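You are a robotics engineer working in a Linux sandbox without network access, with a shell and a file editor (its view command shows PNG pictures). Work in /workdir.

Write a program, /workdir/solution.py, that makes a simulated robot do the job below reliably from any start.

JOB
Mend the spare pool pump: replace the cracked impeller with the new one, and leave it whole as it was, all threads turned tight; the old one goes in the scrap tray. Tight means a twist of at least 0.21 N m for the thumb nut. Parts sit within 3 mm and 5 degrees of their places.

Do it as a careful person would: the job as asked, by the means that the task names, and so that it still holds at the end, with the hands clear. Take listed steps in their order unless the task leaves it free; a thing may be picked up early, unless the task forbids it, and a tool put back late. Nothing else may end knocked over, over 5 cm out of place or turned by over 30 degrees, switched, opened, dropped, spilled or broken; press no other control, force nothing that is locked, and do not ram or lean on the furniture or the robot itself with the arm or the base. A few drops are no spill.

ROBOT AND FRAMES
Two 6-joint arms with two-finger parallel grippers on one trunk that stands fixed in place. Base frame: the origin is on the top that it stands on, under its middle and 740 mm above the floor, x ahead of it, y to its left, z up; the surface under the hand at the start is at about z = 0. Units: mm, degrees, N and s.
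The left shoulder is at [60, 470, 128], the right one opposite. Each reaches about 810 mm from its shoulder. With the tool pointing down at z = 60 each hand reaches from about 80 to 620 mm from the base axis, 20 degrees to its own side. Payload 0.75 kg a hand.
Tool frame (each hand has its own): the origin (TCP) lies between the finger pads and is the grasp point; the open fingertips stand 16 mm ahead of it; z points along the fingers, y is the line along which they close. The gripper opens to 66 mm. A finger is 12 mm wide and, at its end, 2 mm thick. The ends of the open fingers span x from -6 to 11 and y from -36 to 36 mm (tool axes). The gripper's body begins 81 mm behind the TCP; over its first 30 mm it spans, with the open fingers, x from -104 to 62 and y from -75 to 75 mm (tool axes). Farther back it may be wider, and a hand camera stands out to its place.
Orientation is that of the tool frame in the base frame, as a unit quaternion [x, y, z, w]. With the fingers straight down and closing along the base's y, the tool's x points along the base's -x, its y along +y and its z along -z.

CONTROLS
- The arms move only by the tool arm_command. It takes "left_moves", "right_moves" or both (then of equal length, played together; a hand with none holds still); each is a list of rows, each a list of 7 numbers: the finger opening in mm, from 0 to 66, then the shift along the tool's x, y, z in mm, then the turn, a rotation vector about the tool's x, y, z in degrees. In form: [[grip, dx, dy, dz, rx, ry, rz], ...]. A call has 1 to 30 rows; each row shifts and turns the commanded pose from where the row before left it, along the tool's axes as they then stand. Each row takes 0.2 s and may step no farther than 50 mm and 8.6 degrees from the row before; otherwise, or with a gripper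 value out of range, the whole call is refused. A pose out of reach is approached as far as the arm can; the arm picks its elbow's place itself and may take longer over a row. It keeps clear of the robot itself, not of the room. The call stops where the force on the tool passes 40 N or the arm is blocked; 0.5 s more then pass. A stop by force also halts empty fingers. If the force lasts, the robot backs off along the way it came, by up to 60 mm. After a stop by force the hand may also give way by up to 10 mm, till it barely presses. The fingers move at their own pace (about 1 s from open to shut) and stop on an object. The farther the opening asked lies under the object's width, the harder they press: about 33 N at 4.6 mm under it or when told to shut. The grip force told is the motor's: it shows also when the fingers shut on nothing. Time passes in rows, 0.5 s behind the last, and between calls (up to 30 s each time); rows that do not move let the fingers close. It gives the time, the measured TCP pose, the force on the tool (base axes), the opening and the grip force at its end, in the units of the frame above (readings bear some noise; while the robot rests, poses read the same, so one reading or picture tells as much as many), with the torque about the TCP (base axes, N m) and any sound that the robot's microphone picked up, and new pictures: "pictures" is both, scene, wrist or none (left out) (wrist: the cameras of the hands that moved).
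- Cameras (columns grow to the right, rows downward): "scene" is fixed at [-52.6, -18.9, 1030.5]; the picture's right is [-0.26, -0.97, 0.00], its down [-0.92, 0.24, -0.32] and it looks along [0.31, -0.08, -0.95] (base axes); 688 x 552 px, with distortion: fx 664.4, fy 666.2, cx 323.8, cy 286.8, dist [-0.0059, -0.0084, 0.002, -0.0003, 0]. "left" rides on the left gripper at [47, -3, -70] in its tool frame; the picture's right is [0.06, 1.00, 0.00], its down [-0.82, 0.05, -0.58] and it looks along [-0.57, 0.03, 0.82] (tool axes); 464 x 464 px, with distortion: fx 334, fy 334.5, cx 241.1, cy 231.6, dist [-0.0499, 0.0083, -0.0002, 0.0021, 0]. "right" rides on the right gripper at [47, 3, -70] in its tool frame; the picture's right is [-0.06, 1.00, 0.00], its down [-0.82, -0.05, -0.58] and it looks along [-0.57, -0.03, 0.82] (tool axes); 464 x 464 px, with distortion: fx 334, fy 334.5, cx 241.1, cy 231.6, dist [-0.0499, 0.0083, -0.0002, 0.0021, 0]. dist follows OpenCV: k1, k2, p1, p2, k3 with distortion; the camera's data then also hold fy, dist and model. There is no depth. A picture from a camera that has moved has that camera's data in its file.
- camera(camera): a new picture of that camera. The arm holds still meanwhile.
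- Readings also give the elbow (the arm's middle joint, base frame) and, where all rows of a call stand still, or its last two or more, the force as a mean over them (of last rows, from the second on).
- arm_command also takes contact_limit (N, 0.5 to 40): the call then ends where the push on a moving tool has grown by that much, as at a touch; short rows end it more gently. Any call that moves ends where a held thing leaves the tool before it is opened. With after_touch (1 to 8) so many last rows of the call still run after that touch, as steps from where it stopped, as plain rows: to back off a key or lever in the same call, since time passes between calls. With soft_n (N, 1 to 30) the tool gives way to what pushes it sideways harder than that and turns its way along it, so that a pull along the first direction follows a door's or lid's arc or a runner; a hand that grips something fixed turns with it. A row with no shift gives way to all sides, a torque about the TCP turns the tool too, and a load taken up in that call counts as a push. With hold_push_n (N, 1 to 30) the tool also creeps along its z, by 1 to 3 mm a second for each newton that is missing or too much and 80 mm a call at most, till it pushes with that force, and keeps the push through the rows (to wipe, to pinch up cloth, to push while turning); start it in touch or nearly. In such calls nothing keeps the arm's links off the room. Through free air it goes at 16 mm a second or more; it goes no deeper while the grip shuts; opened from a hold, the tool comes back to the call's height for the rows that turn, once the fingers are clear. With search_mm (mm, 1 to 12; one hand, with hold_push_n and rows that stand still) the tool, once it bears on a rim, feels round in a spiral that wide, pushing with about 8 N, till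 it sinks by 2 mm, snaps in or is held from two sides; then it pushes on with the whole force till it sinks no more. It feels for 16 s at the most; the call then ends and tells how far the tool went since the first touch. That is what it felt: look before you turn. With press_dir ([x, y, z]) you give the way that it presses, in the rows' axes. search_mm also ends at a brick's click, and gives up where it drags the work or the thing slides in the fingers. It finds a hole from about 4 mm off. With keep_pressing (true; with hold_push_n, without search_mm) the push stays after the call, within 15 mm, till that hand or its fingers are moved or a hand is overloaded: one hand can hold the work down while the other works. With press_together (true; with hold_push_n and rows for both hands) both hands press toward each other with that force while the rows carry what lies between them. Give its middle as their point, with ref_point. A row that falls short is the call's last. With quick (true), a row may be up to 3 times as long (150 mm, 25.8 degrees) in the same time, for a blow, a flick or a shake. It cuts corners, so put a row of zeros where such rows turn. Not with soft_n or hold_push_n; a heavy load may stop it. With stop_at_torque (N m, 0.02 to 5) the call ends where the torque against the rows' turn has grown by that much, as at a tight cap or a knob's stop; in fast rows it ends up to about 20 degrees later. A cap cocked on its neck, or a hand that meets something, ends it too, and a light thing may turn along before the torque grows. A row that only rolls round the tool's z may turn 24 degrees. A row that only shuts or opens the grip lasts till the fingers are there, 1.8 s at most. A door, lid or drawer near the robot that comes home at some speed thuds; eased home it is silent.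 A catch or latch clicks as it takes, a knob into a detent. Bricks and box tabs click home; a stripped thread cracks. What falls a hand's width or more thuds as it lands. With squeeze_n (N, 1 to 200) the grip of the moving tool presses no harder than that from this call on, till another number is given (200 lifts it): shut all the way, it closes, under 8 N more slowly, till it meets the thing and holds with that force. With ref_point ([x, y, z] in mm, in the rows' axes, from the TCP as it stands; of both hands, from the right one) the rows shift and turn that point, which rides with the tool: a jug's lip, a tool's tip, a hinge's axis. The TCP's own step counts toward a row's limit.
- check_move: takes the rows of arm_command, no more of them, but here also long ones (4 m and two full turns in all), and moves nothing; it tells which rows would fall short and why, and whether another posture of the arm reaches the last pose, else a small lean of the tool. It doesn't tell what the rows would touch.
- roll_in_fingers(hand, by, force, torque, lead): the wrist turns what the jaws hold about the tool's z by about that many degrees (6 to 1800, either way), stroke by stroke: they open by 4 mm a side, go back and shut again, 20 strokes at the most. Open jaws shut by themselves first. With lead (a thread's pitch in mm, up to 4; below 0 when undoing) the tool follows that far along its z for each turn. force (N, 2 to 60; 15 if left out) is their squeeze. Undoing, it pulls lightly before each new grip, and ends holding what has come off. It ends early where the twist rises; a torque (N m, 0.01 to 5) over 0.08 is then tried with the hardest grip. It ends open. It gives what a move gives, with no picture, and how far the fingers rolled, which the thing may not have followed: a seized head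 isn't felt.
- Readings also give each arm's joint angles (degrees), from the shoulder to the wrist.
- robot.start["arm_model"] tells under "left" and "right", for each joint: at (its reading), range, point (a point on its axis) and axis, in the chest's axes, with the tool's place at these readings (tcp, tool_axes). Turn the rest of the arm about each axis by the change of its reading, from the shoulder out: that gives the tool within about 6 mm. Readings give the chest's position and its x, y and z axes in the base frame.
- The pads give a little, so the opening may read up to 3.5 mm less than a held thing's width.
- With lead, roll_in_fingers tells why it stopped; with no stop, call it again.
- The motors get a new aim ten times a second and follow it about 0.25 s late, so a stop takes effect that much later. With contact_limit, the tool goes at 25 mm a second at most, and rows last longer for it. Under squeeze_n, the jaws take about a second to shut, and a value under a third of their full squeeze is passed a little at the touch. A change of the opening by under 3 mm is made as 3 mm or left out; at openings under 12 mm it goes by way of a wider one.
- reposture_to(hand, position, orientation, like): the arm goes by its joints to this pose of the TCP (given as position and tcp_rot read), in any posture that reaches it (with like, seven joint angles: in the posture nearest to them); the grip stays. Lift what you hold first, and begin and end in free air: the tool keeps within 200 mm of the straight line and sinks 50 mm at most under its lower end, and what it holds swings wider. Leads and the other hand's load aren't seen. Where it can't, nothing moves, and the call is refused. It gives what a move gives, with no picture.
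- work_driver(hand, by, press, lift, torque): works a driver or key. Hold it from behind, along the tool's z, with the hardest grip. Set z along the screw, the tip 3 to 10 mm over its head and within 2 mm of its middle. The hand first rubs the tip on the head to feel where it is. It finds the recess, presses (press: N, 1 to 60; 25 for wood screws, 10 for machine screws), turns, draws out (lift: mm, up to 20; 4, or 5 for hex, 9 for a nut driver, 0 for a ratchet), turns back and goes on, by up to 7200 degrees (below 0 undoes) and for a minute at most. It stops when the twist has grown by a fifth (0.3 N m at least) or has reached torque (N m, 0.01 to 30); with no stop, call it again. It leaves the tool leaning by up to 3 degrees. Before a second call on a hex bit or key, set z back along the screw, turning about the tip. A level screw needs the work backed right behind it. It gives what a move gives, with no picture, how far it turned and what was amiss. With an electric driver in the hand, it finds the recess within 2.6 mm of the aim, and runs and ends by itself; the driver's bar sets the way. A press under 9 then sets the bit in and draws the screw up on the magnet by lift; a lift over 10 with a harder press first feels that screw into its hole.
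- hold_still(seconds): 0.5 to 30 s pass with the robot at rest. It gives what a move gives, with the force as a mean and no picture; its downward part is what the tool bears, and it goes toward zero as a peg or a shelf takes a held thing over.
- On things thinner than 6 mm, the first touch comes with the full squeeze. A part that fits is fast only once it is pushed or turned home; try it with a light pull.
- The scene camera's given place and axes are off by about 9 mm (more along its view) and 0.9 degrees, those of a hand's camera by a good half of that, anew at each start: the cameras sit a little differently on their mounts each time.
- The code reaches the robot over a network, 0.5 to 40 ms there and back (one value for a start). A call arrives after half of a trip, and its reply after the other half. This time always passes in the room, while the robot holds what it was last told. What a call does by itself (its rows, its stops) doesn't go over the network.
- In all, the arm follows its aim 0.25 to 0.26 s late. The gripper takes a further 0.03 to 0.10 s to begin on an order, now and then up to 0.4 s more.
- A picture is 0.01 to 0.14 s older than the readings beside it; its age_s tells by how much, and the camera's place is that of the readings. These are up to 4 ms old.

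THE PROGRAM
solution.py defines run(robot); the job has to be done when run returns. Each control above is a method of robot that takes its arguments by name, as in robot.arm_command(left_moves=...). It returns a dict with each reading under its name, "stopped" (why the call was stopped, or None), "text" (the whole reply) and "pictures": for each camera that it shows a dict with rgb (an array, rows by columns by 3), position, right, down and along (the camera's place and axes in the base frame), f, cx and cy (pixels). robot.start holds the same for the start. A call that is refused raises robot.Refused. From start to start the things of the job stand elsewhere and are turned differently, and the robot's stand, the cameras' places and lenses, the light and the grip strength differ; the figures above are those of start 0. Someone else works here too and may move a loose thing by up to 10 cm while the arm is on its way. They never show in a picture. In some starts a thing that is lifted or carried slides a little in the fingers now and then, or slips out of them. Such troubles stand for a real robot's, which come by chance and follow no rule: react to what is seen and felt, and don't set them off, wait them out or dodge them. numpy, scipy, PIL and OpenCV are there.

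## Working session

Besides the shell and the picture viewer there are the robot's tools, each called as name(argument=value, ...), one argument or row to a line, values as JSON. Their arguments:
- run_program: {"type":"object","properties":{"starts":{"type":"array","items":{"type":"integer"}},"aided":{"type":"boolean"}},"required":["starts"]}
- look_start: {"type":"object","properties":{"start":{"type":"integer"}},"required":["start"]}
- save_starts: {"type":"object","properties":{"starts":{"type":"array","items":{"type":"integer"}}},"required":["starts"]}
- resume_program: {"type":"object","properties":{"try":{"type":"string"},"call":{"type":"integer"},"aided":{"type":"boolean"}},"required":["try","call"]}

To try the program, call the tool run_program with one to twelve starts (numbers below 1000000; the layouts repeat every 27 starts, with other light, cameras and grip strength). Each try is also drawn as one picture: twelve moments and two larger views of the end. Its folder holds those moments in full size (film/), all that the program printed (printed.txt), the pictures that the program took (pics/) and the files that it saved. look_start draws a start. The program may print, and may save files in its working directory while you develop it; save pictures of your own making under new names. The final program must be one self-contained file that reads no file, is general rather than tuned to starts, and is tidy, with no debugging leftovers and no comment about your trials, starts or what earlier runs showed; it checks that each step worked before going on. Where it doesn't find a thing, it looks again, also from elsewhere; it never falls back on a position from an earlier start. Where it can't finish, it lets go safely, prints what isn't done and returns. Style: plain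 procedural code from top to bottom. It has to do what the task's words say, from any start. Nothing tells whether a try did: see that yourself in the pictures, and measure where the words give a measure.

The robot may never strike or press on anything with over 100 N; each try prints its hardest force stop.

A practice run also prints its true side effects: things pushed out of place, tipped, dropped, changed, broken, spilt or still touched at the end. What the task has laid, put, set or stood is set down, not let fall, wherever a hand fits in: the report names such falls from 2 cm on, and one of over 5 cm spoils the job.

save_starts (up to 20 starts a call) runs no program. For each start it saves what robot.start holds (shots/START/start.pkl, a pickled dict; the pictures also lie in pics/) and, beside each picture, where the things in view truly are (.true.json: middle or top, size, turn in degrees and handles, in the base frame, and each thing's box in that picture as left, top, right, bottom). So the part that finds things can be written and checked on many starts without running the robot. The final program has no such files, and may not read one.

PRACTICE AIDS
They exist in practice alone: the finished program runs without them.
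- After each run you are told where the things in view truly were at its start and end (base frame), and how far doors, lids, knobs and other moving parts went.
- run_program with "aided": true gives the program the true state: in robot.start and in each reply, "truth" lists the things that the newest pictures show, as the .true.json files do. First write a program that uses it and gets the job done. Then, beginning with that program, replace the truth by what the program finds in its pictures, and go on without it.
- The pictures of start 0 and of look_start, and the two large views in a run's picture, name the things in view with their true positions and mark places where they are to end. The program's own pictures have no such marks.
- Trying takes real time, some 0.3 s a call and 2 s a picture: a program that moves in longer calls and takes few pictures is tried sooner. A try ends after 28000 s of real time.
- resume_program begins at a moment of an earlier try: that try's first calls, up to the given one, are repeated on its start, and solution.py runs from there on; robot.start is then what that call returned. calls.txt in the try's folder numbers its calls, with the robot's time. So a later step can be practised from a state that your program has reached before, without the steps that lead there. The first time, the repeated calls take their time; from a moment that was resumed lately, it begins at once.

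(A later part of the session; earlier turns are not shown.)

```bash
cd /workdir/dev; cat p4_plan.py p5_handle.py
```

```text
# ---------------------------------------------------------------- room to move

MAP_CELL, MAP_HALF = 5.0, 130
MAP = np.stack(np.meshgrid(*[MAP_CELL * np.arange(-MAP_HALF, MAP_HALF + 1)] * 2), -1)
CLEAR_HEIGHT = 262.0
PAD = np.array([3.5, 0, 7.0])


def map_table(view):
    """Marks where a view shows bare table, which is its commonest light colour."""
    flat, clear = flattened(view, cv2.medianBlur(view["rgb"], 5), np.zeros(3), np.eye(3), MAP_HALF, MAP_CELL)
    colour = np.log(flat + 8.0) @ np.array([[1, 0, -1], [1, -2, 1], [1 / 3] * 3]).T
    light = clear & (colour[..., 2] > np.percentile(colour[clear, 2], 75) - 0.5)
    bare = clear & np.all(np.abs(colour - np.median(colour[light], 0)) < [0.075, 0.06, 0.45], -1)
    JOB["bare"] = JOB.get("bare", False) | (cv2.morphologyEx(bare.astype(np.uint8), cv2.MORPH_OPEN, np.ones((7, 7))) > 0)
    JOB["seen"] = JOB.get("seen", False) | clear


def finish_map():
    """Works out how far each spot is from the bare table's border, and from things that have no model."""
    known, bare = np.zeros(MAP.shape[:2], bool), JOB["bare"].copy()
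    for x, y, radius, _ in obstacles():
        known |= np.linalg.norm(MAP - [x, y], axis=2) < radius + 12
    bare |= np.linalg.norm(MAP - PARTS["new impeller"]["at"][:2], axis=2) < IMPELLER["radius"] + 15
    strange = cv2.morphologyEx((JOB["seen"] & ~bare & ~known).astype(np.uint8), cv2.MORPH_OPEN, np.ones((8, 8)))
    JOB["free"] = MAP_CELL * distance_transform_edt(cv2.morphologyEx(bare.astype(np.uint8), cv2.MORPH_CLOSE, np.ones((3, 3))))
    JOB["strange"] = MAP_CELL * distance_transform_edt(strange == 0)


def on_map(name, points):
    return sample(JOB[name], points[..., :2] / MAP_CELL + MAP_HALF)


def obstacles(*skipped):
    """The pump, the robot's stand and the parts on the table as upright cylinders (x, y, radius, top)."""
    fixed = [(*JOB["pump"][:2], 88, 145), (*JOB["pump"][:2], 78, 215), (0, 0, 40, 900)]
    fixed += [(*shoulder[:2], *size) for shoulder in SHOULDER.values() for size in ((110, 30), (60, 220))]
    fixed += JOB.get("blocked", [])
    return np.array(fixed + [(*part["at"][:2], part["kind"]["radius"], part["kind"]["height"])
                             for name, part in PARTS.items() if part["where"] == "table" and name not in skipped])


def arm_balls(hand, point, rot, width):
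    """Balls (x, y, z, radius) that hold the open fingers, the gripper, its camera, the wrist and the forearm."""
    balls = np.array([(4, side * (width / 2 + out), z, radius) for side in (-1, 1)
                      for out, z, radius in ((2, 10, 7), (5, -8, 14), (8, -40, 28))]
                     + [(0, y, -91, 27) for y in (-56, -19, 19, 56)] + [(0, 0, z, 42) for z in (-130, -170, -210)]
                     + [(53, 0, -81, 20), (-50, 0, -118, 44), (-90, 0, -118, 44)], float)
    a = inverse(hand, point, rot) * SENSE[hand]
    back = -(rot_z(a[0]) @ rot_y(a[1] + a[2]))[:, 2]
    forearm = point - HAND * rot[:, 2] + np.outer([60, 120, 180, 240], back)
    return np.r_[np.c_[point + balls[:, :3] @ rot.T, balls[:, 3]], np.c_[forearm, [36] * 4]]


def raised(hand, point, rot, z):
    """The pose at the height z over a point, leaned outward as far as the arm needs."""
    across = np.cross(point - SHOULDER[hand], UP)
    for lean in np.arange(0, 60, 1.5):
        leaned = to_matrix(across / length(across) * lean) @ rot
        if reaches(hand, at_height(point, z), leaned, -3):
            return at_height(point, z), leaned
    raise Trouble("a place is out of the %s arm's reach" % hand)


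def ascent(hand, point, rot, z, step=30.0):
    """The poses on the way straight up to the height z."""
    return [raised(hand, point, rot, level)
            for level in np.linspace(point[2], z, int(np.ceil(max(z - point[2], 0) / step)) + 1)[1:]]


def rise(robot, hand, height, step=8.0):
    point, rot = planned_pose(hand)
    return play(robot, hand, [joints_for(hand, *pose) for pose in ascent(hand, point, rot, point[2] + height, step)])


def clear_height(kind):
    """How high the hand carries a part of this kind."""
    return max(CLEAR_HEIGHT, 228.0 + kind["grip"])


def awkwardness(hand, name, point, rot, *skipped):
    """Grows as the hand, at a part on the table or on its way up from there, comes near other things."""
    kind = PARTS[name]["kind"]
    if not (reaches(hand, point, rot, 6) and reaches(hand, point + 40 * UP, rot, 2)):
        return np.inf
    try:
        poses = [(point, rot)] + ascent(hand, point, rot, clear_height(kind), 90)
    except Trouble:
        return np.inf
    balls, things = np.concatenate([arm_balls(hand, *pose, kind["width"] + 16) for pose in poses]), obstacles(name, *skipped)
    aside = np.maximum(np.linalg.norm(balls[:, None, :2] - things[:, :2], axis=2) - things[:, 2], 0)
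    room = (np.hypot(aside, np.maximum(balls[:, None, 2] - things[:, 3], 0)) - balls[:, 3:]).min()
    low = balls[balls[:, 2] - balls[:, 3] < 270]
    strange = (on_map("strange", low) + 0.15 * low[:, 2] - low[:, 3]).min()
    return (max(30 - room, 0) / 8) ** 2 + (max(40 - strange, 0) / 14) ** 2


def travel(robot, hand, point, rot, clear=CLEAR_HEIGHT):
    """Goes straight up to the clear height, across, and straight down to the pose."""
    up, down = ascent(hand, *planned_pose(hand), clear), ascent(hand, point, rot, clear)[::-1] + [(point, rot)]
    up, down = [joints_for(hand, *pose) for pose in up], [joints_for(hand, *pose) for pose in down]
    if play(robot, hand, up + joint_path(hand, (up or [ARM[hand]["q"]])[-1], down[0]) + down[1:])["stopped"]:
        raise Trouble("the %s hand was stopped on its way" % hand)


def go_home(robot, hand):
    home = np.array([300.0, 470 * SIDE[hand], 330])
    if length(planned_pose(hand)[0] - home) > 40:
        travel(robot, hand, home, DOWN)


def other(hand):
    return "right" if hand == "left" else "left"


# ---------------------------------------------------------------- holds and places

def hold_for(kind, heading, tilt, pad=PAD):
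    """A part's pose in the tool's frame, for fingers that lean by tilt toward a heading of the part."""
    rot = (rot_z(heading) @ rot_y(-tilt) @ DOWN).T
    return pad - kind["grip"] * rot[:, 2], rot


def tool_for(at, rot, hold):
    """The tool's pose at which a held part has this pose."""
    tool = rot @ hold[1].T
    return at - tool @ hold[0], tool


def turned_to(hand, at, rot, hold, turn=0.0, period=1e-6):
    """A part's pose, spun by whole periods so that the hand is turned from its outward heading by about turn."""
    off = wrap(bearing(-tool_for(at, rot, hold)[1][:, 0]) - bearing(at - SHOULDER[hand]) - turn)
    return at, rot_z(wrap(off, period) - off) @ rot


def seat_strain(hand, name, hold):
    """How badly a hold suits the way between the part's seat and the end of its guides."""
    kind = PARTS[name]["kind"]
    at, rot = turned_to(hand, *PARTS[name]["seat"], hold, period=kind["fits"])
    point, tool = tool_for(at, rot, hold)
    if not (reaches(hand, point, tool, 4) and reaches(hand, point + (kind["entry"] + 14 - kind["foot"]) * UP, tool, 4)):
        return np.inf
    if kind is IMPELLER and tool[2, 2] > -np.cos(np.radians(17)):
        return np.inf
    return (wrap(bearing(-tool[:, 0]) - bearing(at - SHOULDER[hand])) / 25) ** 2


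def best_hold(hand, name, to_seat):
    """The hold by which a hand best takes a part from where it is, and how awkward that is."""
    part, best = PARTS[name], (np.inf, None)
    tilts, pad = (0, 5, 10, 15, 20, 25, 30), PAD
    if part["kind"] is NUT and to_seat:
        tilt, pad, _ = nut_grip(hand, name)
        tilts, to_seat = (tilt,), False
    outward = bearing(part["at"] - SHOULDER[hand]) - bearing(part["rot"][:, 0])
    for tilt in tilts:
        for turn in sorted(range(-170, 171, 10), key=abs):
            hold, cost = hold_for(part["kind"], outward + turn, tilt, pad), tilt / 6 + abs(turn) / 120
            if cost < best[0] and (to_seat or part["where"] == "pump"):
                cost += seat_strain(hand, name, hold)
            if cost < best[0] and part["where"] != "pump":
                cost += awkwardness(hand, name, *tool_for(part["at"], part["rot"], hold))
            if cost < best[0]:
                best = cost, hold
    return best


def best_turn(hand, name, at, *skipped):
    """The upright pose at a spot in which the held part is best set down, and how awkward that is."""
    hold = PARTS[name]["hold"]
    poses = [(abs(turn) / 120, turned_to(hand, at, np.eye(3), hold, turn)) for turn in range(-150, 151, 25)]
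    return min(((cost + awkwardness(hand, name, *tool_for(*pose, hold), *skipped), pose) for cost, pose in poses),
               key=lambda choice: choice[0])


def parking_place(hand, name, taker):
    """A pose on the bare table for the held part, apart from all else, where the taker can get it again.
    Small parts go into small gaps, and the ground that both hands reach stays free where it can."""
    radius, things = PARTS[name]["kind"]["radius"], obstacles(name)
    spots = MAP[::2, ::2].reshape(-1, 2)
    gaps = np.linalg.norm(spots[:, None] - things[:, :2], axis=2) - things[:, 2] - radius
    room = np.minimum(on_map("free", spots) + 10 - radius, gaps.min(1))
    reach = {one: np.linalg.norm(spots - SHOULDER[one][:2], axis=1) for one in SIDE}
    cost = (np.maximum(40 - room, 0) / 15) ** 2 + room / 150 + np.linalg.norm(spots - JOB["pump"][:2], axis=1) / 300
    cost += (np.maximum(175 - np.linalg.norm(spots, axis=1), 0) / 25) ** 2 + (np.maximum(110 - spots[:, 0], 0) / 25) ** 2
    cost += (np.maximum(190 - np.linalg.norm(spots - JOB["pump"][:2], axis=1), 0) / 20) ** 2
    for one in {hand, taker}:
        cost += (np.maximum(reach[one] - (470 if hand == taker else 530), 0) / 25) ** 2 + (np.maximum(240 - reach[one], 0) / 25) ** 2
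    cost += 1.0 * (hand == taker) * (reach[other(hand)] < 560 + radius)
    best = (np.inf, None)
    for i in np.argsort(np.where(room > 15, cost, np.inf))[:150]:
        if cost[i] < best[0] - 0.2 and room[i] > 15:
            extra, pose = best_turn(hand, name, at_height(spots[i], 0))
            best = min(best, (cost[i] + extra, pose), key=lambda choice: choice[0])
    note("parking", name, best[0], best[1] and best[1][0])  # DEV
    if best[0] > 60:
        raise Trouble("there is no room to put down the " + name)
    return best[1]


# ---------------------------------------------------------------- finding parts

SURVEY = [(190, 40), (340, 150), (200, 270), (330, 430)]


def add_part(name, kind, where, at=(0, 0, 0), yaw=0.0):
    PARTS[name] = {"kind": kind, "where": where, "at": np.array(at, float), "rot": rot_z(yaw)}
    if where == "pump":
        PARTS[name]["seat"] = PARTS[name]["at"], PARTS[name]["rot"]


def sight(view, name, within, around=None):
    """Looks for a standing part near its last known place, or round another, and for a part on the pump all
    along its guides; takes the pose, if it is there."""
    part, kind = PARTS[name], PARTS[name]["kind"]
    at, rot = part["at"] if around is None else at_height(around, 0), rot_z(bearing(part["rot"][:, 0]))
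    taken = [one["at"] for one in PARTS.values() if one is not part and one["kind"] is kind and one["where"] == "table"]
    if kind is NUT and around is not None:
        spots = [at_height(spot, 0) for spot in on_level(view, red_patches(view, 16), 16)]
        spots = [spot for spot in spots if on_map("free", spot[None])[0] > 0 and all(length(spot - t) > 20 for t in taken)]
        if not spots:
            return False
        at, within = min(spots, key=lambda spot: length(spot - part["at"])), 8
    count, places = max(int(kind["period"] / 3.7), 1), [at]
    if part["where"] == "pump":
        places, within = [at_height(part["seat"][0], z) for z in np.arange(kind["foot"], kind["entry"] + 4, 3)], 4
    turns = wrap(np.arange(count) * kind["period"] / count, kind["period"])
    score, at, rot = max((match(view, kind, place, rot, within, turns, taken) for place in places), key=lambda m: m[0])
    lean = 0.01 if kind is NUT or around is not None else 0.5
    at, rot, quality = refine(view, kind, at, rot, np.eye(3), np.array([2, 2, 1.5, lean, lean, 0.01 if kind is NUT else 3]))
    note("sight", name, "score", score, "q", quality, at, bearing(rot[:, 0]), np.degrees(rot[:2, 2]), "moved", at - part["at"], dev_truth(name, at))  # DEV
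    if score < kind["likeness"] or quality < 0.5 or (kind is NUT and not is_red(view, at, rot)):
        return False
    part["at"], part["rot"] = at, rot
    return True


def is_red(view, at, rot):
    points = at + ring(9, 19) @ rot.T
    return np.median(sample(redness(view), project(view, points))) > 0.3


def turn_to_pipe(views, part):
    """Spins the housing's supposed pose by quarter turns, so that its pipe lies where the views are darkest."""
    shades = np.full((len(views), 4), 0.4)
    for row, view in zip(shades, views):
        green = view["rgb"][..., 1].astype(np.float32)
        for quarter in range(4):
            points = np.array([(-x, y, 40) for x in (68, 74) for y in (-6, 0, 6)]) @ rot_z(90 * quarter).T
            points = part["at"] + points @ part["rot"].T
            pixels = project(view, points)
            if inside(view, pixels).all() and not behind_fingers(view, points).any():
                row[quarter] = sample(green, pixels).mean() / np.percentile(green, 75)
    note("pipe", shades.mean(0))  # DEV
    part["rot"] = part["rot"] @ rot_z(90 * int(shades.mean(0).argmin()))


def look_down(robot, hand, spot):
    """A picture of the table round a spot, which shows beyond the fingers."""
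    go_home(robot, other(hand))
    ARM[hand]["grip"] = 66.0
    toward = SHOULDER[hand][:2] - spot[:2]
    travel(robot, hand, *overhead_pose(hand, spot[:2] + toward / length(toward) * min(70, length(toward) - 220), 320))
    return look(robot, hand, "down")


def survey(robot, hand):
    """Maps this hand's side of the table and looks there for the new impeller and the tray."""
    for x, y in SURVEY:
        travel(robot, hand, *overhead_pose(hand, np.array([x, y * SIDE[hand]], float), 320))
        view = look(robot, hand, "survey")
        map_table(view)
        for name, part in PARTS.items():
            if part["where"] == "lost" and sight(view, name, 260, view["at"]):
                part["where"] = "table"


def nearer_hand(spot):
    return "left" if spot[1] > 0 else "right"


def search(robot, name):
    """Looks for a part from above: round its last known place, then all over the table."""
    part = PARTS[name]
    last, first = part["at"][:2], nearer_hand(part["at"])
    spots = [(first, last + shift) for shift in ([0, 0], [70, 70], [-70, -70], [70, -70], [-70, 70])]
    spots += [(hand, np.array([x, y * SIDE[hand]], float)) for hand in (first, other(first))
              for x, y in ((200, -20), (400, -20), (420, 220), (220, 200), (400, 420))]
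    for hand, spot in spots:
        view = look_down(robot, hand, spot)
        if sight(view, name, 260, view["at"]):
            if part["kind"] is HOUSING:
                turn_to_pipe([view], part)
            part["where"] = "table"
            return
    raise Trouble("the %s can't be found" % name)


# ---------------------------------------------------------------- taking and putting down

def lose(name, why):
    PARTS[name]["where"] = "lost"
    raise Trouble("the %s %s" % (name, why))


def holds(hand, name):
    return -3.3 < opening(hand) - PARTS[name]["kind"]["width"] < 3 and ARM[hand]["grip"] == 0


def held_pose(hand, name):
    point, tool = true_pose(hand)
    at, rot = PARTS[name]["hold"]
    return point + tool @ at, tool @ rot


def over(hand, name, hold):
    """The pose in which the fingertips are clear above a part."""
    part, kind = PARTS[name], PARTS[name]["kind"]
    point, tool = tool_for(part["at"], part["rot"], hold)
    return raised(hand, point, tool, point[2] + kind["height"] - kind["grip"] + 22)


def hover(robot, hand, name, hold):
    """Brings the open fingers above a part's supposed place; tells whether it is there."""
    go_home(robot, other(hand))
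    ARM[hand]["grip"] = PARTS[name]["kind"]["width"] + 15.0
    travel(robot, hand, *over(hand, name, hold))
    return sight(look(robot, hand, "hover"), name, 12)


def come_round(robot, hand, name, hold):
    """Brings the open fingers round a part, checking from just above and from there that it is in its place."""
    part, kind = PARTS[name], PARTS[name]["kind"]
    supposed = part["rot"]
    if not hover(robot, hand, name, hold):
        lose(name, "isn't where it was")
    if length(to_vector(supposed.T @ part["rot"])) > 9:
        raise Trouble("the %s has been turned" % name)
    glide(robot, hand, *over(hand, name, hold), 6)
    settle(robot, hand, *over(hand, name, hold), 1.5, 2)
    if glide(robot, hand, *tool_for(part["at"], part["rot"], hold), 5)["stopped"] or lag(hand)[2] > 8:
        lose(name, "or something else is under the fingertips")
    at, rot, quality = track(look(robot, hand, "around"), kind, part["at"], part["rot"])
    note("around", name, "q", quality, at - part["at"], to_vector(rot @ part["rot"].T))  # DEV
    if quality < 0.5 or length(at - part["at"]) > 7:
        lose(name, "isn't between the fingers")
    part["at"], part["rot"] = at, rot_z(bearing(rot[:, 0]))
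    if part["where"] == "pump" and not part.get("measured"):
        part["seat"] = part["at"], part["rot"]
    part["measured"] = True
    settle(robot, hand, *tool_for(part["at"], part["rot"], hold), 0.9, 3)


def close_on(robot, hand, name, hold):
    set_grip(robot, hand, 0)
    note("closed", name, opening(hand), lag(hand), NOW[hand + "_grip_force"])  # DEV
    if not holds(hand, name):
        lose(name, "isn't in the grip")
    PARTS[name]["hold"], ARM[hand]["held"] = hold, name


def pick(robot, hand, name, to_seat=False):
    """Takes a part from the table, or off the pump, and lifts it clear."""
    part, kind = PARTS[name], PARTS[name]["kind"]
    cost, hold = best_hold(hand, name, to_seat)
    note("PICK", hand, name, cost)  # DEV
    if cost > 60:
        raise Trouble("the %s hand can't get at the %s" % (hand, name))
    come_round(robot, hand, name, hold)
    close_on(robot, hand, name, hold)
    clear = kind["entry"] + 2 if part["where"] == "pump" else part["at"][2] + 6
    for pull in range(4):
        if held_pose(hand, name)[0][2] < clear and holds(hand, name):
            rise(robot, hand, clear + 6 - held_pose(hand, name)[0][2] if pull == 0 else 6, 4)
            note("lifted", opening(hand), lag(hand), NOW[hand + "_ft_force"])  # DEV
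    if holds(hand, name) and held_pose(hand, name)[0][2] < clear:
        raise Trouble("the %s doesn't come away" % name)
    part["where"] = "hand"
    check_hold(robot, hand, name)


def check_hold(robot, hand, name):
    """Measures how the part sits in the fingers."""
    part, kind = PARTS[name], PARTS[name]["kind"]
    view = look(robot, hand, "held")
    if not holds(hand, name):
        raise Trouble("the %s has slipped out" % name)
    at, rot, quality = track(view, kind, *held_pose(hand, name))
    hold = view["tool"].T @ (at - view["tcp"]), view["tool"].T @ rot
    note("hold", name, "q", quality, hold[0] + kind["grip"] * hold[1][:, 2], "d", hold[0] - part["hold"][0], to_vector(hold[1] @ part["hold"][1].T), "at", at, bearing(rot[:, 0]), dev_truth(name, at))  # DEV
    if quality > 0.45:
        part["hold"] = hold


def lower(robot, hand, depth, press=3.5):
    """Goes down by depth in short stages, or until the hand has stalled and is held back by press."""
    count = max(int(np.ceil(depth / 3.5)), 1)
    for _ in range(count):
        before = true_pose(hand)[0][2]
        shift_by(robot, hand, -UP * depth / count, 2)
        note("  lower", true_pose(hand)[0], lag(hand), NOW[hand + "_ft_force"])  # DEV
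        if NOW["stopped"] or (lag(hand)[2] > press and before - true_pose(hand)[0][2] < 1.5):
            break


def relax(robot, hand, keep=0.5):
    """Takes the push off what the hand rests on."""
    point, rot = planned_pose(hand)
    glide(robot, hand, at_height(point, true_pose(hand)[0][2] - keep), rot, 3)


def let_go(robot, hand, name, where):
    """Opens the fingers and lifts them clear of the part."""
    part, kind = PARTS[name], PARTS[name]["kind"]
    at, rot = held_pose(hand, name)
    part["at"], part["rot"], part["where"] = at, rot_z(bearing(rot[:, 0])), where
    del ARM[hand]["held"]
    set_grip(robot, hand, kind["width"] + 15)
    rise(robot, hand, kind["height"] - kind["grip"] + 22)


def set_down(robot, hand, name, at, rot):
    """Stands the held part at a pose on the table, and looks that it stands there."""
    part, kind = PARTS[name], PARTS[name]["kind"]
    travel(robot, hand, *tool_for(at + 40 * UP, rot, part["hold"]), clear_height(kind))
    check_hold(robot, hand, name)
    glide(robot, hand, *tool_for(at + 37 * UP, rot, part["hold"]), 5)
    lower(robot, hand, 54)
    if not holds(hand, name) or held_pose(hand, name)[0][2] - at[2] > 7:
        JOB.setdefault("blocked", []).append((*at[:2], 20, 40))
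        raise Trouble("the %s doesn't come down on its place" % name)
    relax(robot, hand)
    let_go(robot, hand, name, "table")
    if not sight(look(robot, hand, "parked"), name, 12):
        lose(name, "doesn't stand where it was put")


def park(robot, hand, name, taker=None):
    set_down(robot, hand, name, *parking_place(hand, name, taker or hand))


def fetch(robot, hand, name, to_seat=False):
    """Gets a part from the table into this hand; from an awkward spot, either hand first moves it to a better one."""
    cost = best_hold(hand, name, to_seat)[0]
    if cost > 8:
        easier, mover = min((best_hold(one, name, False)[0], one) for one in SIDE)
        if easier + 4 < cost:
            pick(robot, mover, name)
            park(robot, mover, name, hand)
    pick(robot, hand, name, to_seat)


# ---------------------------------------------------------------- fitting parts to the pump

PROBES = [np.zeros(3)] + [radius * rot_z(angle)[:, 0] for radius, count in ((1.2, 6), (2.4, 10))
                          for angle in np.arange(count) * 360 / count]


def feel_in(robot, hand, name, at, rot, start, goal):
    """Lowers the held part over a pose from the height start until its foot is under the height goal; where it
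    lands on something, tries round about."""
    part, kind = PARTS[name], PARTS[name]["kind"]
    for i, probe in enumerate(PROBES[:7] if kind is HOUSING else PROBES):
        spin = rot_z((0, 1, -1)[i % 3] * 70 / kind["radius"] * (kind is not NUT))
        point, tool = tool_for(at_height(at + probe, start), spin @ rot, part["hold"])
        glide(robot, hand, point, tool, 4)
        settle(robot, hand, point, tool, 0.5, 4)
        lower(robot, hand, start - goal + 7, 4.5)
        foot = held_pose(hand, name)[0][2]
        note("probe", name, i, "foot", foot, lag(hand), dev_truth(name, at))  # DEV
        if not holds(hand, name):
            break
        if foot < goal:
            return
        start = min(foot + 3.5, start)
        glide(robot, hand, *tool_for(at_height(at + probe, start), spin @ rot, part["hold"]), 3)
        if i % 4 == 3:
            check_hold(robot, hand, name)
    raise Trouble("the %s doesn't go in" % name)


def fit(robot, hand, name):
    """Brings the held impeller, diffuser or housing to its seat, and looks that it sits there."""
    part, kind = PARTS[name], PARTS[name]["kind"]
    at, rot = turned_to(hand, *part["seat"], part["hold"], period=kind["fits"])
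    travel(robot, hand, *tool_for(at_height(at, kind["entry"] + 13), rot, part["hold"]), clear_height(kind))
    check_hold(robot, hand, name)
    feel_in(robot, hand, name, at, rot, kind["entry"] + 4, at[2] + (11 if kind is IMPELLER else 2))
    if kind is IMPELLER:
        lower(robot, hand, held_pose(hand, name)[0][2] - at[2] + 6, 9)
    relax(robot, hand)
    let_go(robot, hand, name, "pump")


def sits(robot, hand, name):
    """Looks from just above whether a part is in its seat."""
    part, kind = PARTS[name], PARTS[name]["kind"]
    seen = sight(look(robot, hand, "fitted"), name, 4)
    off, turn = part["at"] - part["seat"][0], bearing(part["rot"][:, 0]) - bearing(part["seat"][1][:, 0])
    note("FITTED", name, seen, off, wrap(turn, kind["fits"]), np.degrees(part["rot"][:2, 2]))  # DEV
    return seen and length(off[:2]) < 2.5 and off[2] < 1.6 and abs(wrap(turn, kind["fits"])) < 4
```

```bash
cd /workdir/dev; cat p6_nuts.py p7_job.py; ls ../runs
```

```text
# ---------------------------------------------------------------- thumb nuts

NUT_OPEN = 43.0
BEARING_TWIST, LEAST_TWIST, AIMED_TWIST = 0.12, 0.27, 0.38


def nut_grip(hand, name):
    """How the hand works a nut: its tilt, the place on its pads, and half of its stroke about the stud."""
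    stud = PARTS[name]["seat"][0]
    grips = [(0, PAD * [0, 1, 1], half) for half in (164, 152)]
    grips += [(tilt, PAD, half) for half in range(80, 23, -4) for tilt in range(3, 28, 3)]
    for tilt, pad, half in sorted(grips, key=lambda grip: 1.5 * grip[0] - grip[2]):
        hold = hold_for(NUT, 0, tilt, pad)
        if all(reaches(hand, *tool_for(*turned_to(hand, at_height(stud, z), np.eye(3), hold, turn), hold), -1)
               for z in (NUT["foot"], NUT["entry"] + 5) for turn in (-half, 0, half)):
            return tilt, pad, half
    raise Trouble("the %s is out of reach" % name)


def stroke(hand, foot, hold, start, end):
    """The joint settings that turn the hand about a nut from one heading to another."""
    step = 23.5 if length(hold[0][:2]) < 1e-3 else 8.0
    return [joints_for(hand, *tool_for(*turned_to(hand, foot, np.eye(3), hold, turn), hold))
            for turn in np.linspace(start, end, int(np.ceil(abs(end - start) / step)) + 1)]


def regrip(robot, hand, name, foot, hold, start, end):
    """Opens the fingers, turns them back round the nut and shuts them again."""
    path = stroke(hand, foot, hold, start, end)
    ARM[hand]["q"], ARM[hand]["lean"] = path[0], np.zeros(6)
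    play(robot, hand, path[:1] + path + path[-1:], [ARM[hand]["grip"]] + [NUT_OPEN] * len(path) + [0])
    note("  regrip", opening(hand), lag(hand))  # DEV
    if NOW["stopped"] or not holds(hand, name) or length(lag(hand)[:2]) > 4.5:
        raise Trouble("the fingers have lost the " + name)


def comes_off(robot, hand):
    """Pulls lightly on the held nut; tells whether it follows."""
    height = true_pose(hand)[0][2]
    rise(robot, hand, max(6 + lag(hand)[2], 1), 3)
    note("  pull", true_pose(hand)[0][2] - height)  # DEV
    return true_pose(hand)[0][2] - height > 3


def twist(hand):
    """The torque with which the hand's last joint turns clockwise, its own friction included."""
    return -float(np.dot(NOW[hand + "_torque"], read_pose(hand)[1][:, 2]))


def nut_hold(hand, name, tilt, pad):
    part = PARTS[name]
    return hold_for(NUT, bearing(part["at"] - SHOULDER[hand]) - bearing(part["rot"][:, 0]), tilt, pad)


def unscrew(robot, hand, name):
    """Turns a nut back, stroke by stroke, till a light pull lifts it off its stud."""
    part = PARTS[name]
    tilt, pad, half = nut_grip(hand, name)
    hold, heading = nut_hold(hand, name, tilt, pad), 0
    note("UNSCREW", name, tilt, half)  # DEV
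    come_round(robot, hand, name, hold)
    stud, z = part["seat"][0], part["at"][2]
    for turned in np.arange(1, 4.5 * 180 / half + max(stud[2] + 6.5 - z, 0) * 180 / half) * half / 180:
        foot = at_height(stud, min(z + turned - half / 180, stud[2] + 6.5))
        regrip(robot, hand, name, foot, hold, heading, -half)
        play(robot, hand, stroke(hand, foot, hold, -half, half)[1:])
        part["at"], heading = foot + UP * half / 180, half
        note("stroke", part["at"][2], opening(hand), lag(hand), twist(hand), dev_truth(name, foot))  # DEV
        if part["at"][2] > stud[2] + 4.8 and holds(hand, name) and comes_off(robot, hand):
            part["hold"], part["where"], ARM[hand]["held"] = hold, "hand", name
            rise(robot, hand, 6, 3)
            return
    raise Trouble("the %s doesn't come off" % name)


def start_thread(robot, hand, name):
    """Puts the held nut on its stud and turns it with a light push, till a light pull no longer lifts it."""
    part, stud = PARTS[name], PARTS[name]["seat"][0]
    half, tip = min(nut_grip(hand, name)[2], 150), stud[2] + NUT["entry"] - NUT["foot"]
    point, tool = tool_for(*turned_to(hand, stud, np.eye(3), part["hold"], half), part["hold"])
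    travel(robot, hand, *raised(hand, point, tool, point[2] + 22))
    check_hold(robot, hand, name)
    if not possible(stroke(hand, at_height(stud, tip + 3), part["hold"], half, -half)):
        raise Trouble("the %s sits askew in the fingers" % name)
    for attempt in range(8):
        heading = half if attempt == 0 else -half
        feel_in(robot, hand, name, *turned_to(hand, stud, np.eye(3), part["hold"], heading), tip + 3, tip - 2)
        foot = at_height(stud, held_pose(hand, name)[0][2])
        if attempt:
            regrip(robot, hand, name, foot, part["hold"], -half, half)
        play(robot, hand, stroke(hand, foot - 3 * UP, part["hold"], half, -half))
        note("start", attempt, held_pose(hand, name)[0][2], lag(hand), twist(hand), dev_truth(name, foot))  # DEV
        if not comes_off(robot, hand):
            relax(robot, hand)
            return let_go(robot, hand, name, "pump")
    raise Trouble("the thread doesn't take the " + name)


def idle_twist(robot, hand, foot, hold):
    """The twist that the hand reads as it turns clockwise with open fingers; it ends at the heading -20."""
    readings = []
    for heading in range(-4, -21, -4):
        play(robot, hand, stroke(hand, foot, hold, heading, heading))
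        readings.append(twist(hand))
    note("idle", np.array(readings))  # DEV
    return float(np.median(readings[1:]))


def run_down(robot, hand, name, hold, half):
    """Turns a nut down its stud till it bears; gives the hand's heading and its twist in free turning."""
    stud, z = PARTS[name]["seat"][0], PARTS[name]["at"][2]
    free, heading = [idle_twist(robot, hand, at_height(stud, z), hold)] * 3, -20
    while z > stud[2] - 3:
        foot = at_height(stud, max(z, stud[2]))
        regrip(robot, hand, name, foot, hold, heading, half)
        near = z - half / 180 < stud[2] + 1.3
        turns = np.linspace(half, -half, int(half / 9) + 2 if near else 2)
        for before, heading in zip(turns, turns[1:]):
            play(robot, hand, stroke(hand, foot - 2 * UP * (z > stud[2] + 6), hold, before, heading)[1:])
            z -= (before - heading) / 360
            note("  down", z - stud[2], heading, twist(hand), opening(hand), dev_truth(name, foot))  # DEV
            if twist(hand) > np.median(free) + (BEARING_TWIST if near else LEAST_TWIST):
                return heading, float(np.median(free[:3] if hold[0][0] else free))
            free.append(twist(hand))
    raise Trouble("the %s doesn't come to bear" % name)


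def twist_home(robot, hand, name, hold, heading, half, free):
    """Twists a nut that bears in small steps; gives the most that it took before the aim or the fingers' slip."""
    stud, best, slips = PARTS[name]["seat"][0], 0.0, 0
    for attempt in range(10):
        regrip(robot, hand, name, stud, hold, heading, half)
        peak = 0.0
        for heading in np.arange(half - 5, -half - 1, -5):
            play(robot, hand, stroke(hand, stud, hold, heading, heading))
            now = twist(hand) - free
            note("  tight", heading, now, opening(hand), lag(hand), dev_truth(name, stud))  # DEV
            peak, best = max(peak, now), max(best, now)
            if now > AIMED_TWIST:
                return now
            if peak > 0.2 and now < peak - 0.1:
                slips += 1
                break
        if slips == 3:
            break
    return best


def tighten(robot, hand, name):
    """Runs a started nut down, twists it tight, and looks that it sits on the housing."""
    part = PARTS[name]
    tilt, pad, half = nut_grip(hand, name)
    hold = nut_hold(hand, name, tilt, pad)
    come_round(robot, hand, name, hold)
    note("RUN DOWN", name, part["at"] - part["seat"][0])  # DEV
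    heading, free = run_down(robot, hand, name, hold, half)
    best = twist_home(robot, hand, name, nut_hold(hand, name, tilt, PAD), heading, min(half, 30), free)
    set_grip(robot, hand, NUT_OPEN)
    rise(robot, hand, 26)
    if not sight(look(robot, hand, "tight"), name, 4) or part["at"][2] > part["seat"][0][2] + 2:
        raise Trouble("the %s doesn't sit on the housing" % name)
    if best < LEAST_TWIST:
        raise Trouble("the %s doesn't get tight" % name)
    print("The %s is tight, at about %.2f N m." % (name, best))


# ---------------------------------------------------------------- the job

NUTS = ["first nut", "second nut", "third nut", "fourth nut"]


def get_bearings(robot, hand):
    """Learns where this hand truly is, and maps its side of the table; the first hand also measures the pump."""
    go_home(robot, other(hand))
    views = calibrate(robot, hand)
    if "housing" not in PARTS:
        for name, stud in zip(NUTS, studs(JOB["pump"], JOB["yaw"], NUT["foot"])):
            add_part(name, NUT, "pump", stud)
        for name, kind in (("housing", HOUSING), ("diffuser", DIFFUSER), ("old impeller", IMPELLER)):
            add_part(name, kind, "pump", at_height(JOB["pump"], kind["foot"]), JOB["yaw"])
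        turn_to_pipe(views, PARTS["housing"])
        PARTS["housing"]["seat"] = PARTS["housing"]["at"], PARTS["housing"]["rot"]
        add_part("new impeller", IMPELLER, "lost")
        add_part("scrap tray", TRAY, "lost")
    survey(robot, hand)


def find(robot, name):
    """Looks for a lost part: on its seat, if it was last near the pump, and else on the table."""
    part = PARTS[name]
    if part["where"] != "lost":
        return
    if "seat" in part and length((part["at"] - JOB["pump"])[:2]) < 110:
        hand, last = nearer_hand(part["seat"][0] if part["kind"] is NUT else JOB["pump"]), (part["at"], part["rot"])
        part["where"], (part["at"], part["rot"]) = "pump", part["seat"]
        hold = nut_hold(hand, name, *nut_grip(hand, name)[:2]) if part["kind"] is NUT else best_hold(hand, name, True)[1]
        if hover(robot, hand, name, hold):
            return
        part["where"], (part["at"], part["rot"]) = "lost", last
    search(robot, name)


def take_off(robot, name):
    """Takes a part off the pump and stands it on the table."""
    part = PARTS[name]
    hand = nearer_hand(part["seat"][0] if part["kind"] is NUT else JOB["pump"])
    if "free" not in JOB:
        finish_map()
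    find(robot, name)
    if part["where"] == "pump":
        if part["kind"] is NUT:
            unscrew(robot, hand, name)
        else:
            pick(robot, hand, name)
        park(robot, hand, name, nearer_hand(PARTS["scrap tray"]["at"]) if name == "old impeller" else hand)


def scrap(robot, name):
    """Sets the old impeller down in the tray, and looks that it lies there."""
    part, tray = PARTS[name], PARTS["scrap tray"]
    for attempt in range(2):
        search(robot, "scrap tray")
        find(robot, name)
        off = (part["at"] - tray["at"]) @ tray["rot"]
        note("in tray?", off)  # DEV
        if np.abs(off[:2]).max() < 26 and off[2] < 10:
            return
        if attempt == 0:
            hand = nearer_hand(tray["at"])
            fetch(robot, hand, name)
            set_down(robot, hand, name, *best_turn(hand, name, at_height(tray["at"], 4), "scrap tray")[1])
    raise Trouble("the old impeller isn't in the tray")


def put_in(robot, name):
    """Fits the new impeller, the diffuser or the housing; one that doesn't sit is lifted and fitted again."""
    hand = nearer_hand(JOB["pump"])
    if name == "new impeller":
        PARTS[name]["seat"] = PARTS["old impeller"]["seat"]
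    find(robot, name)
    fetch(robot, hand, name, True)
    fit(robot, hand, name)
    if not sits(robot, hand, name):
        raise Trouble("the %s isn't in its seat" % name)


def screw_on(robot, name):
    hand = nearer_hand(PARTS[name]["seat"][0])
    find(robot, name)
    if PARTS[name]["where"] != "pump":
        fetch(robot, hand, name, True)
        start_thread(robot, hand, name)
    tighten(robot, hand, name)


def free_hands(robot):
    """After a mishap: puts down what a hand still holds, and opens its fingers."""
    for hand, arm in ARM.items():
        name = arm.get("held")
        if name and not holds(hand, name):
            PARTS[name]["at"], PARTS[name]["where"] = at_height(held_pose(hand, name)[0], 0), "lost"
            del arm["held"]
        elif name and PARTS[name]["where"] == "hand":
            park(robot, hand, name)
        elif name:
            lower(robot, hand, planned_pose(hand)[0][2] - tool_for(PARTS[name]["at"], PARTS[name]["rot"], PARTS[name]["hold"])[0][2] + 4)
            relax(robot, hand)
            let_go(robot, hand, name, PARTS[name]["where"])
        if arm["grip"] == 0:
            relax(robot, hand)
            set_grip(robot, hand, min(opening(hand) + 15, 66))


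def insist(robot, step, name):
    """Does a step; after a mishap frees the hands and goes at it again."""
    for attempt in range(6):
        try:
            free_hands(robot)
            return step(robot, name)
        except (Trouble, robot.Refused) as trouble:
            print("Mishap: %s." % trouble)
            note("TROUBLE", step.__name__, name, trouble)  # DEV
            checkpoint("trouble%d" % DEV["n"])  # DEV
            if DEV.get("strict"): raise SystemExit  # DEV
    raise Trouble("there were too many mishaps")


STEPS = ([(get_bearings, hand, "get the %s hand's bearings") for hand in SIDE]
         + [(find, name, "find the %s") for name in ("new impeller", "scrap tray")]
         + [(take_off, name, "take off the %s") for name in NUTS + ["housing", "diffuser", "old impeller"]]
         + [(scrap, "old impeller", "put the %s in the scrap tray")]
         + [(put_in, name, "fit the %s") for name in ("new impeller", "diffuser", "housing")]
         + [(screw_on, NUTS[i], "screw the %s on tight") for i in (0, 2, 1, 3)])


def run(robot):
    start_arms(robot)
    done = dev_resume(robot)  # DEV
    try:
        for step, name, _ in STEPS[done:]:
            checkpoint("s%d" % done)  # DEV
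            insist(robot, step, name)
            done += 1
        print("The pump is mended.")
    except Trouble as trouble:
        print("Given up, as %s. Not done: %s." % (trouble, "; ".join(words % name for _, name, words in STEPS[done:])))
    for hand in SIDE:
        go_home(robot, hand)
003_start3
004_start3
004_start5
004_start8
005_start4
006_start0
006_start12
006_start6
006_start9
007_start0
007_start2
008_start0
008_start2
009_start0
010_start0
011_start0
012_start0
013_start0
014_start0
015_start0
016_start0
017_start0
018_start0
019_start0
020_start1
020_start15
020_start2
020_start23
020_start5
020_start6
021_start0
022_start0
023_start0
024_start0
025_start0
026_start1
026_start2
026_start22
026_start23
026_start5
026_start6
```

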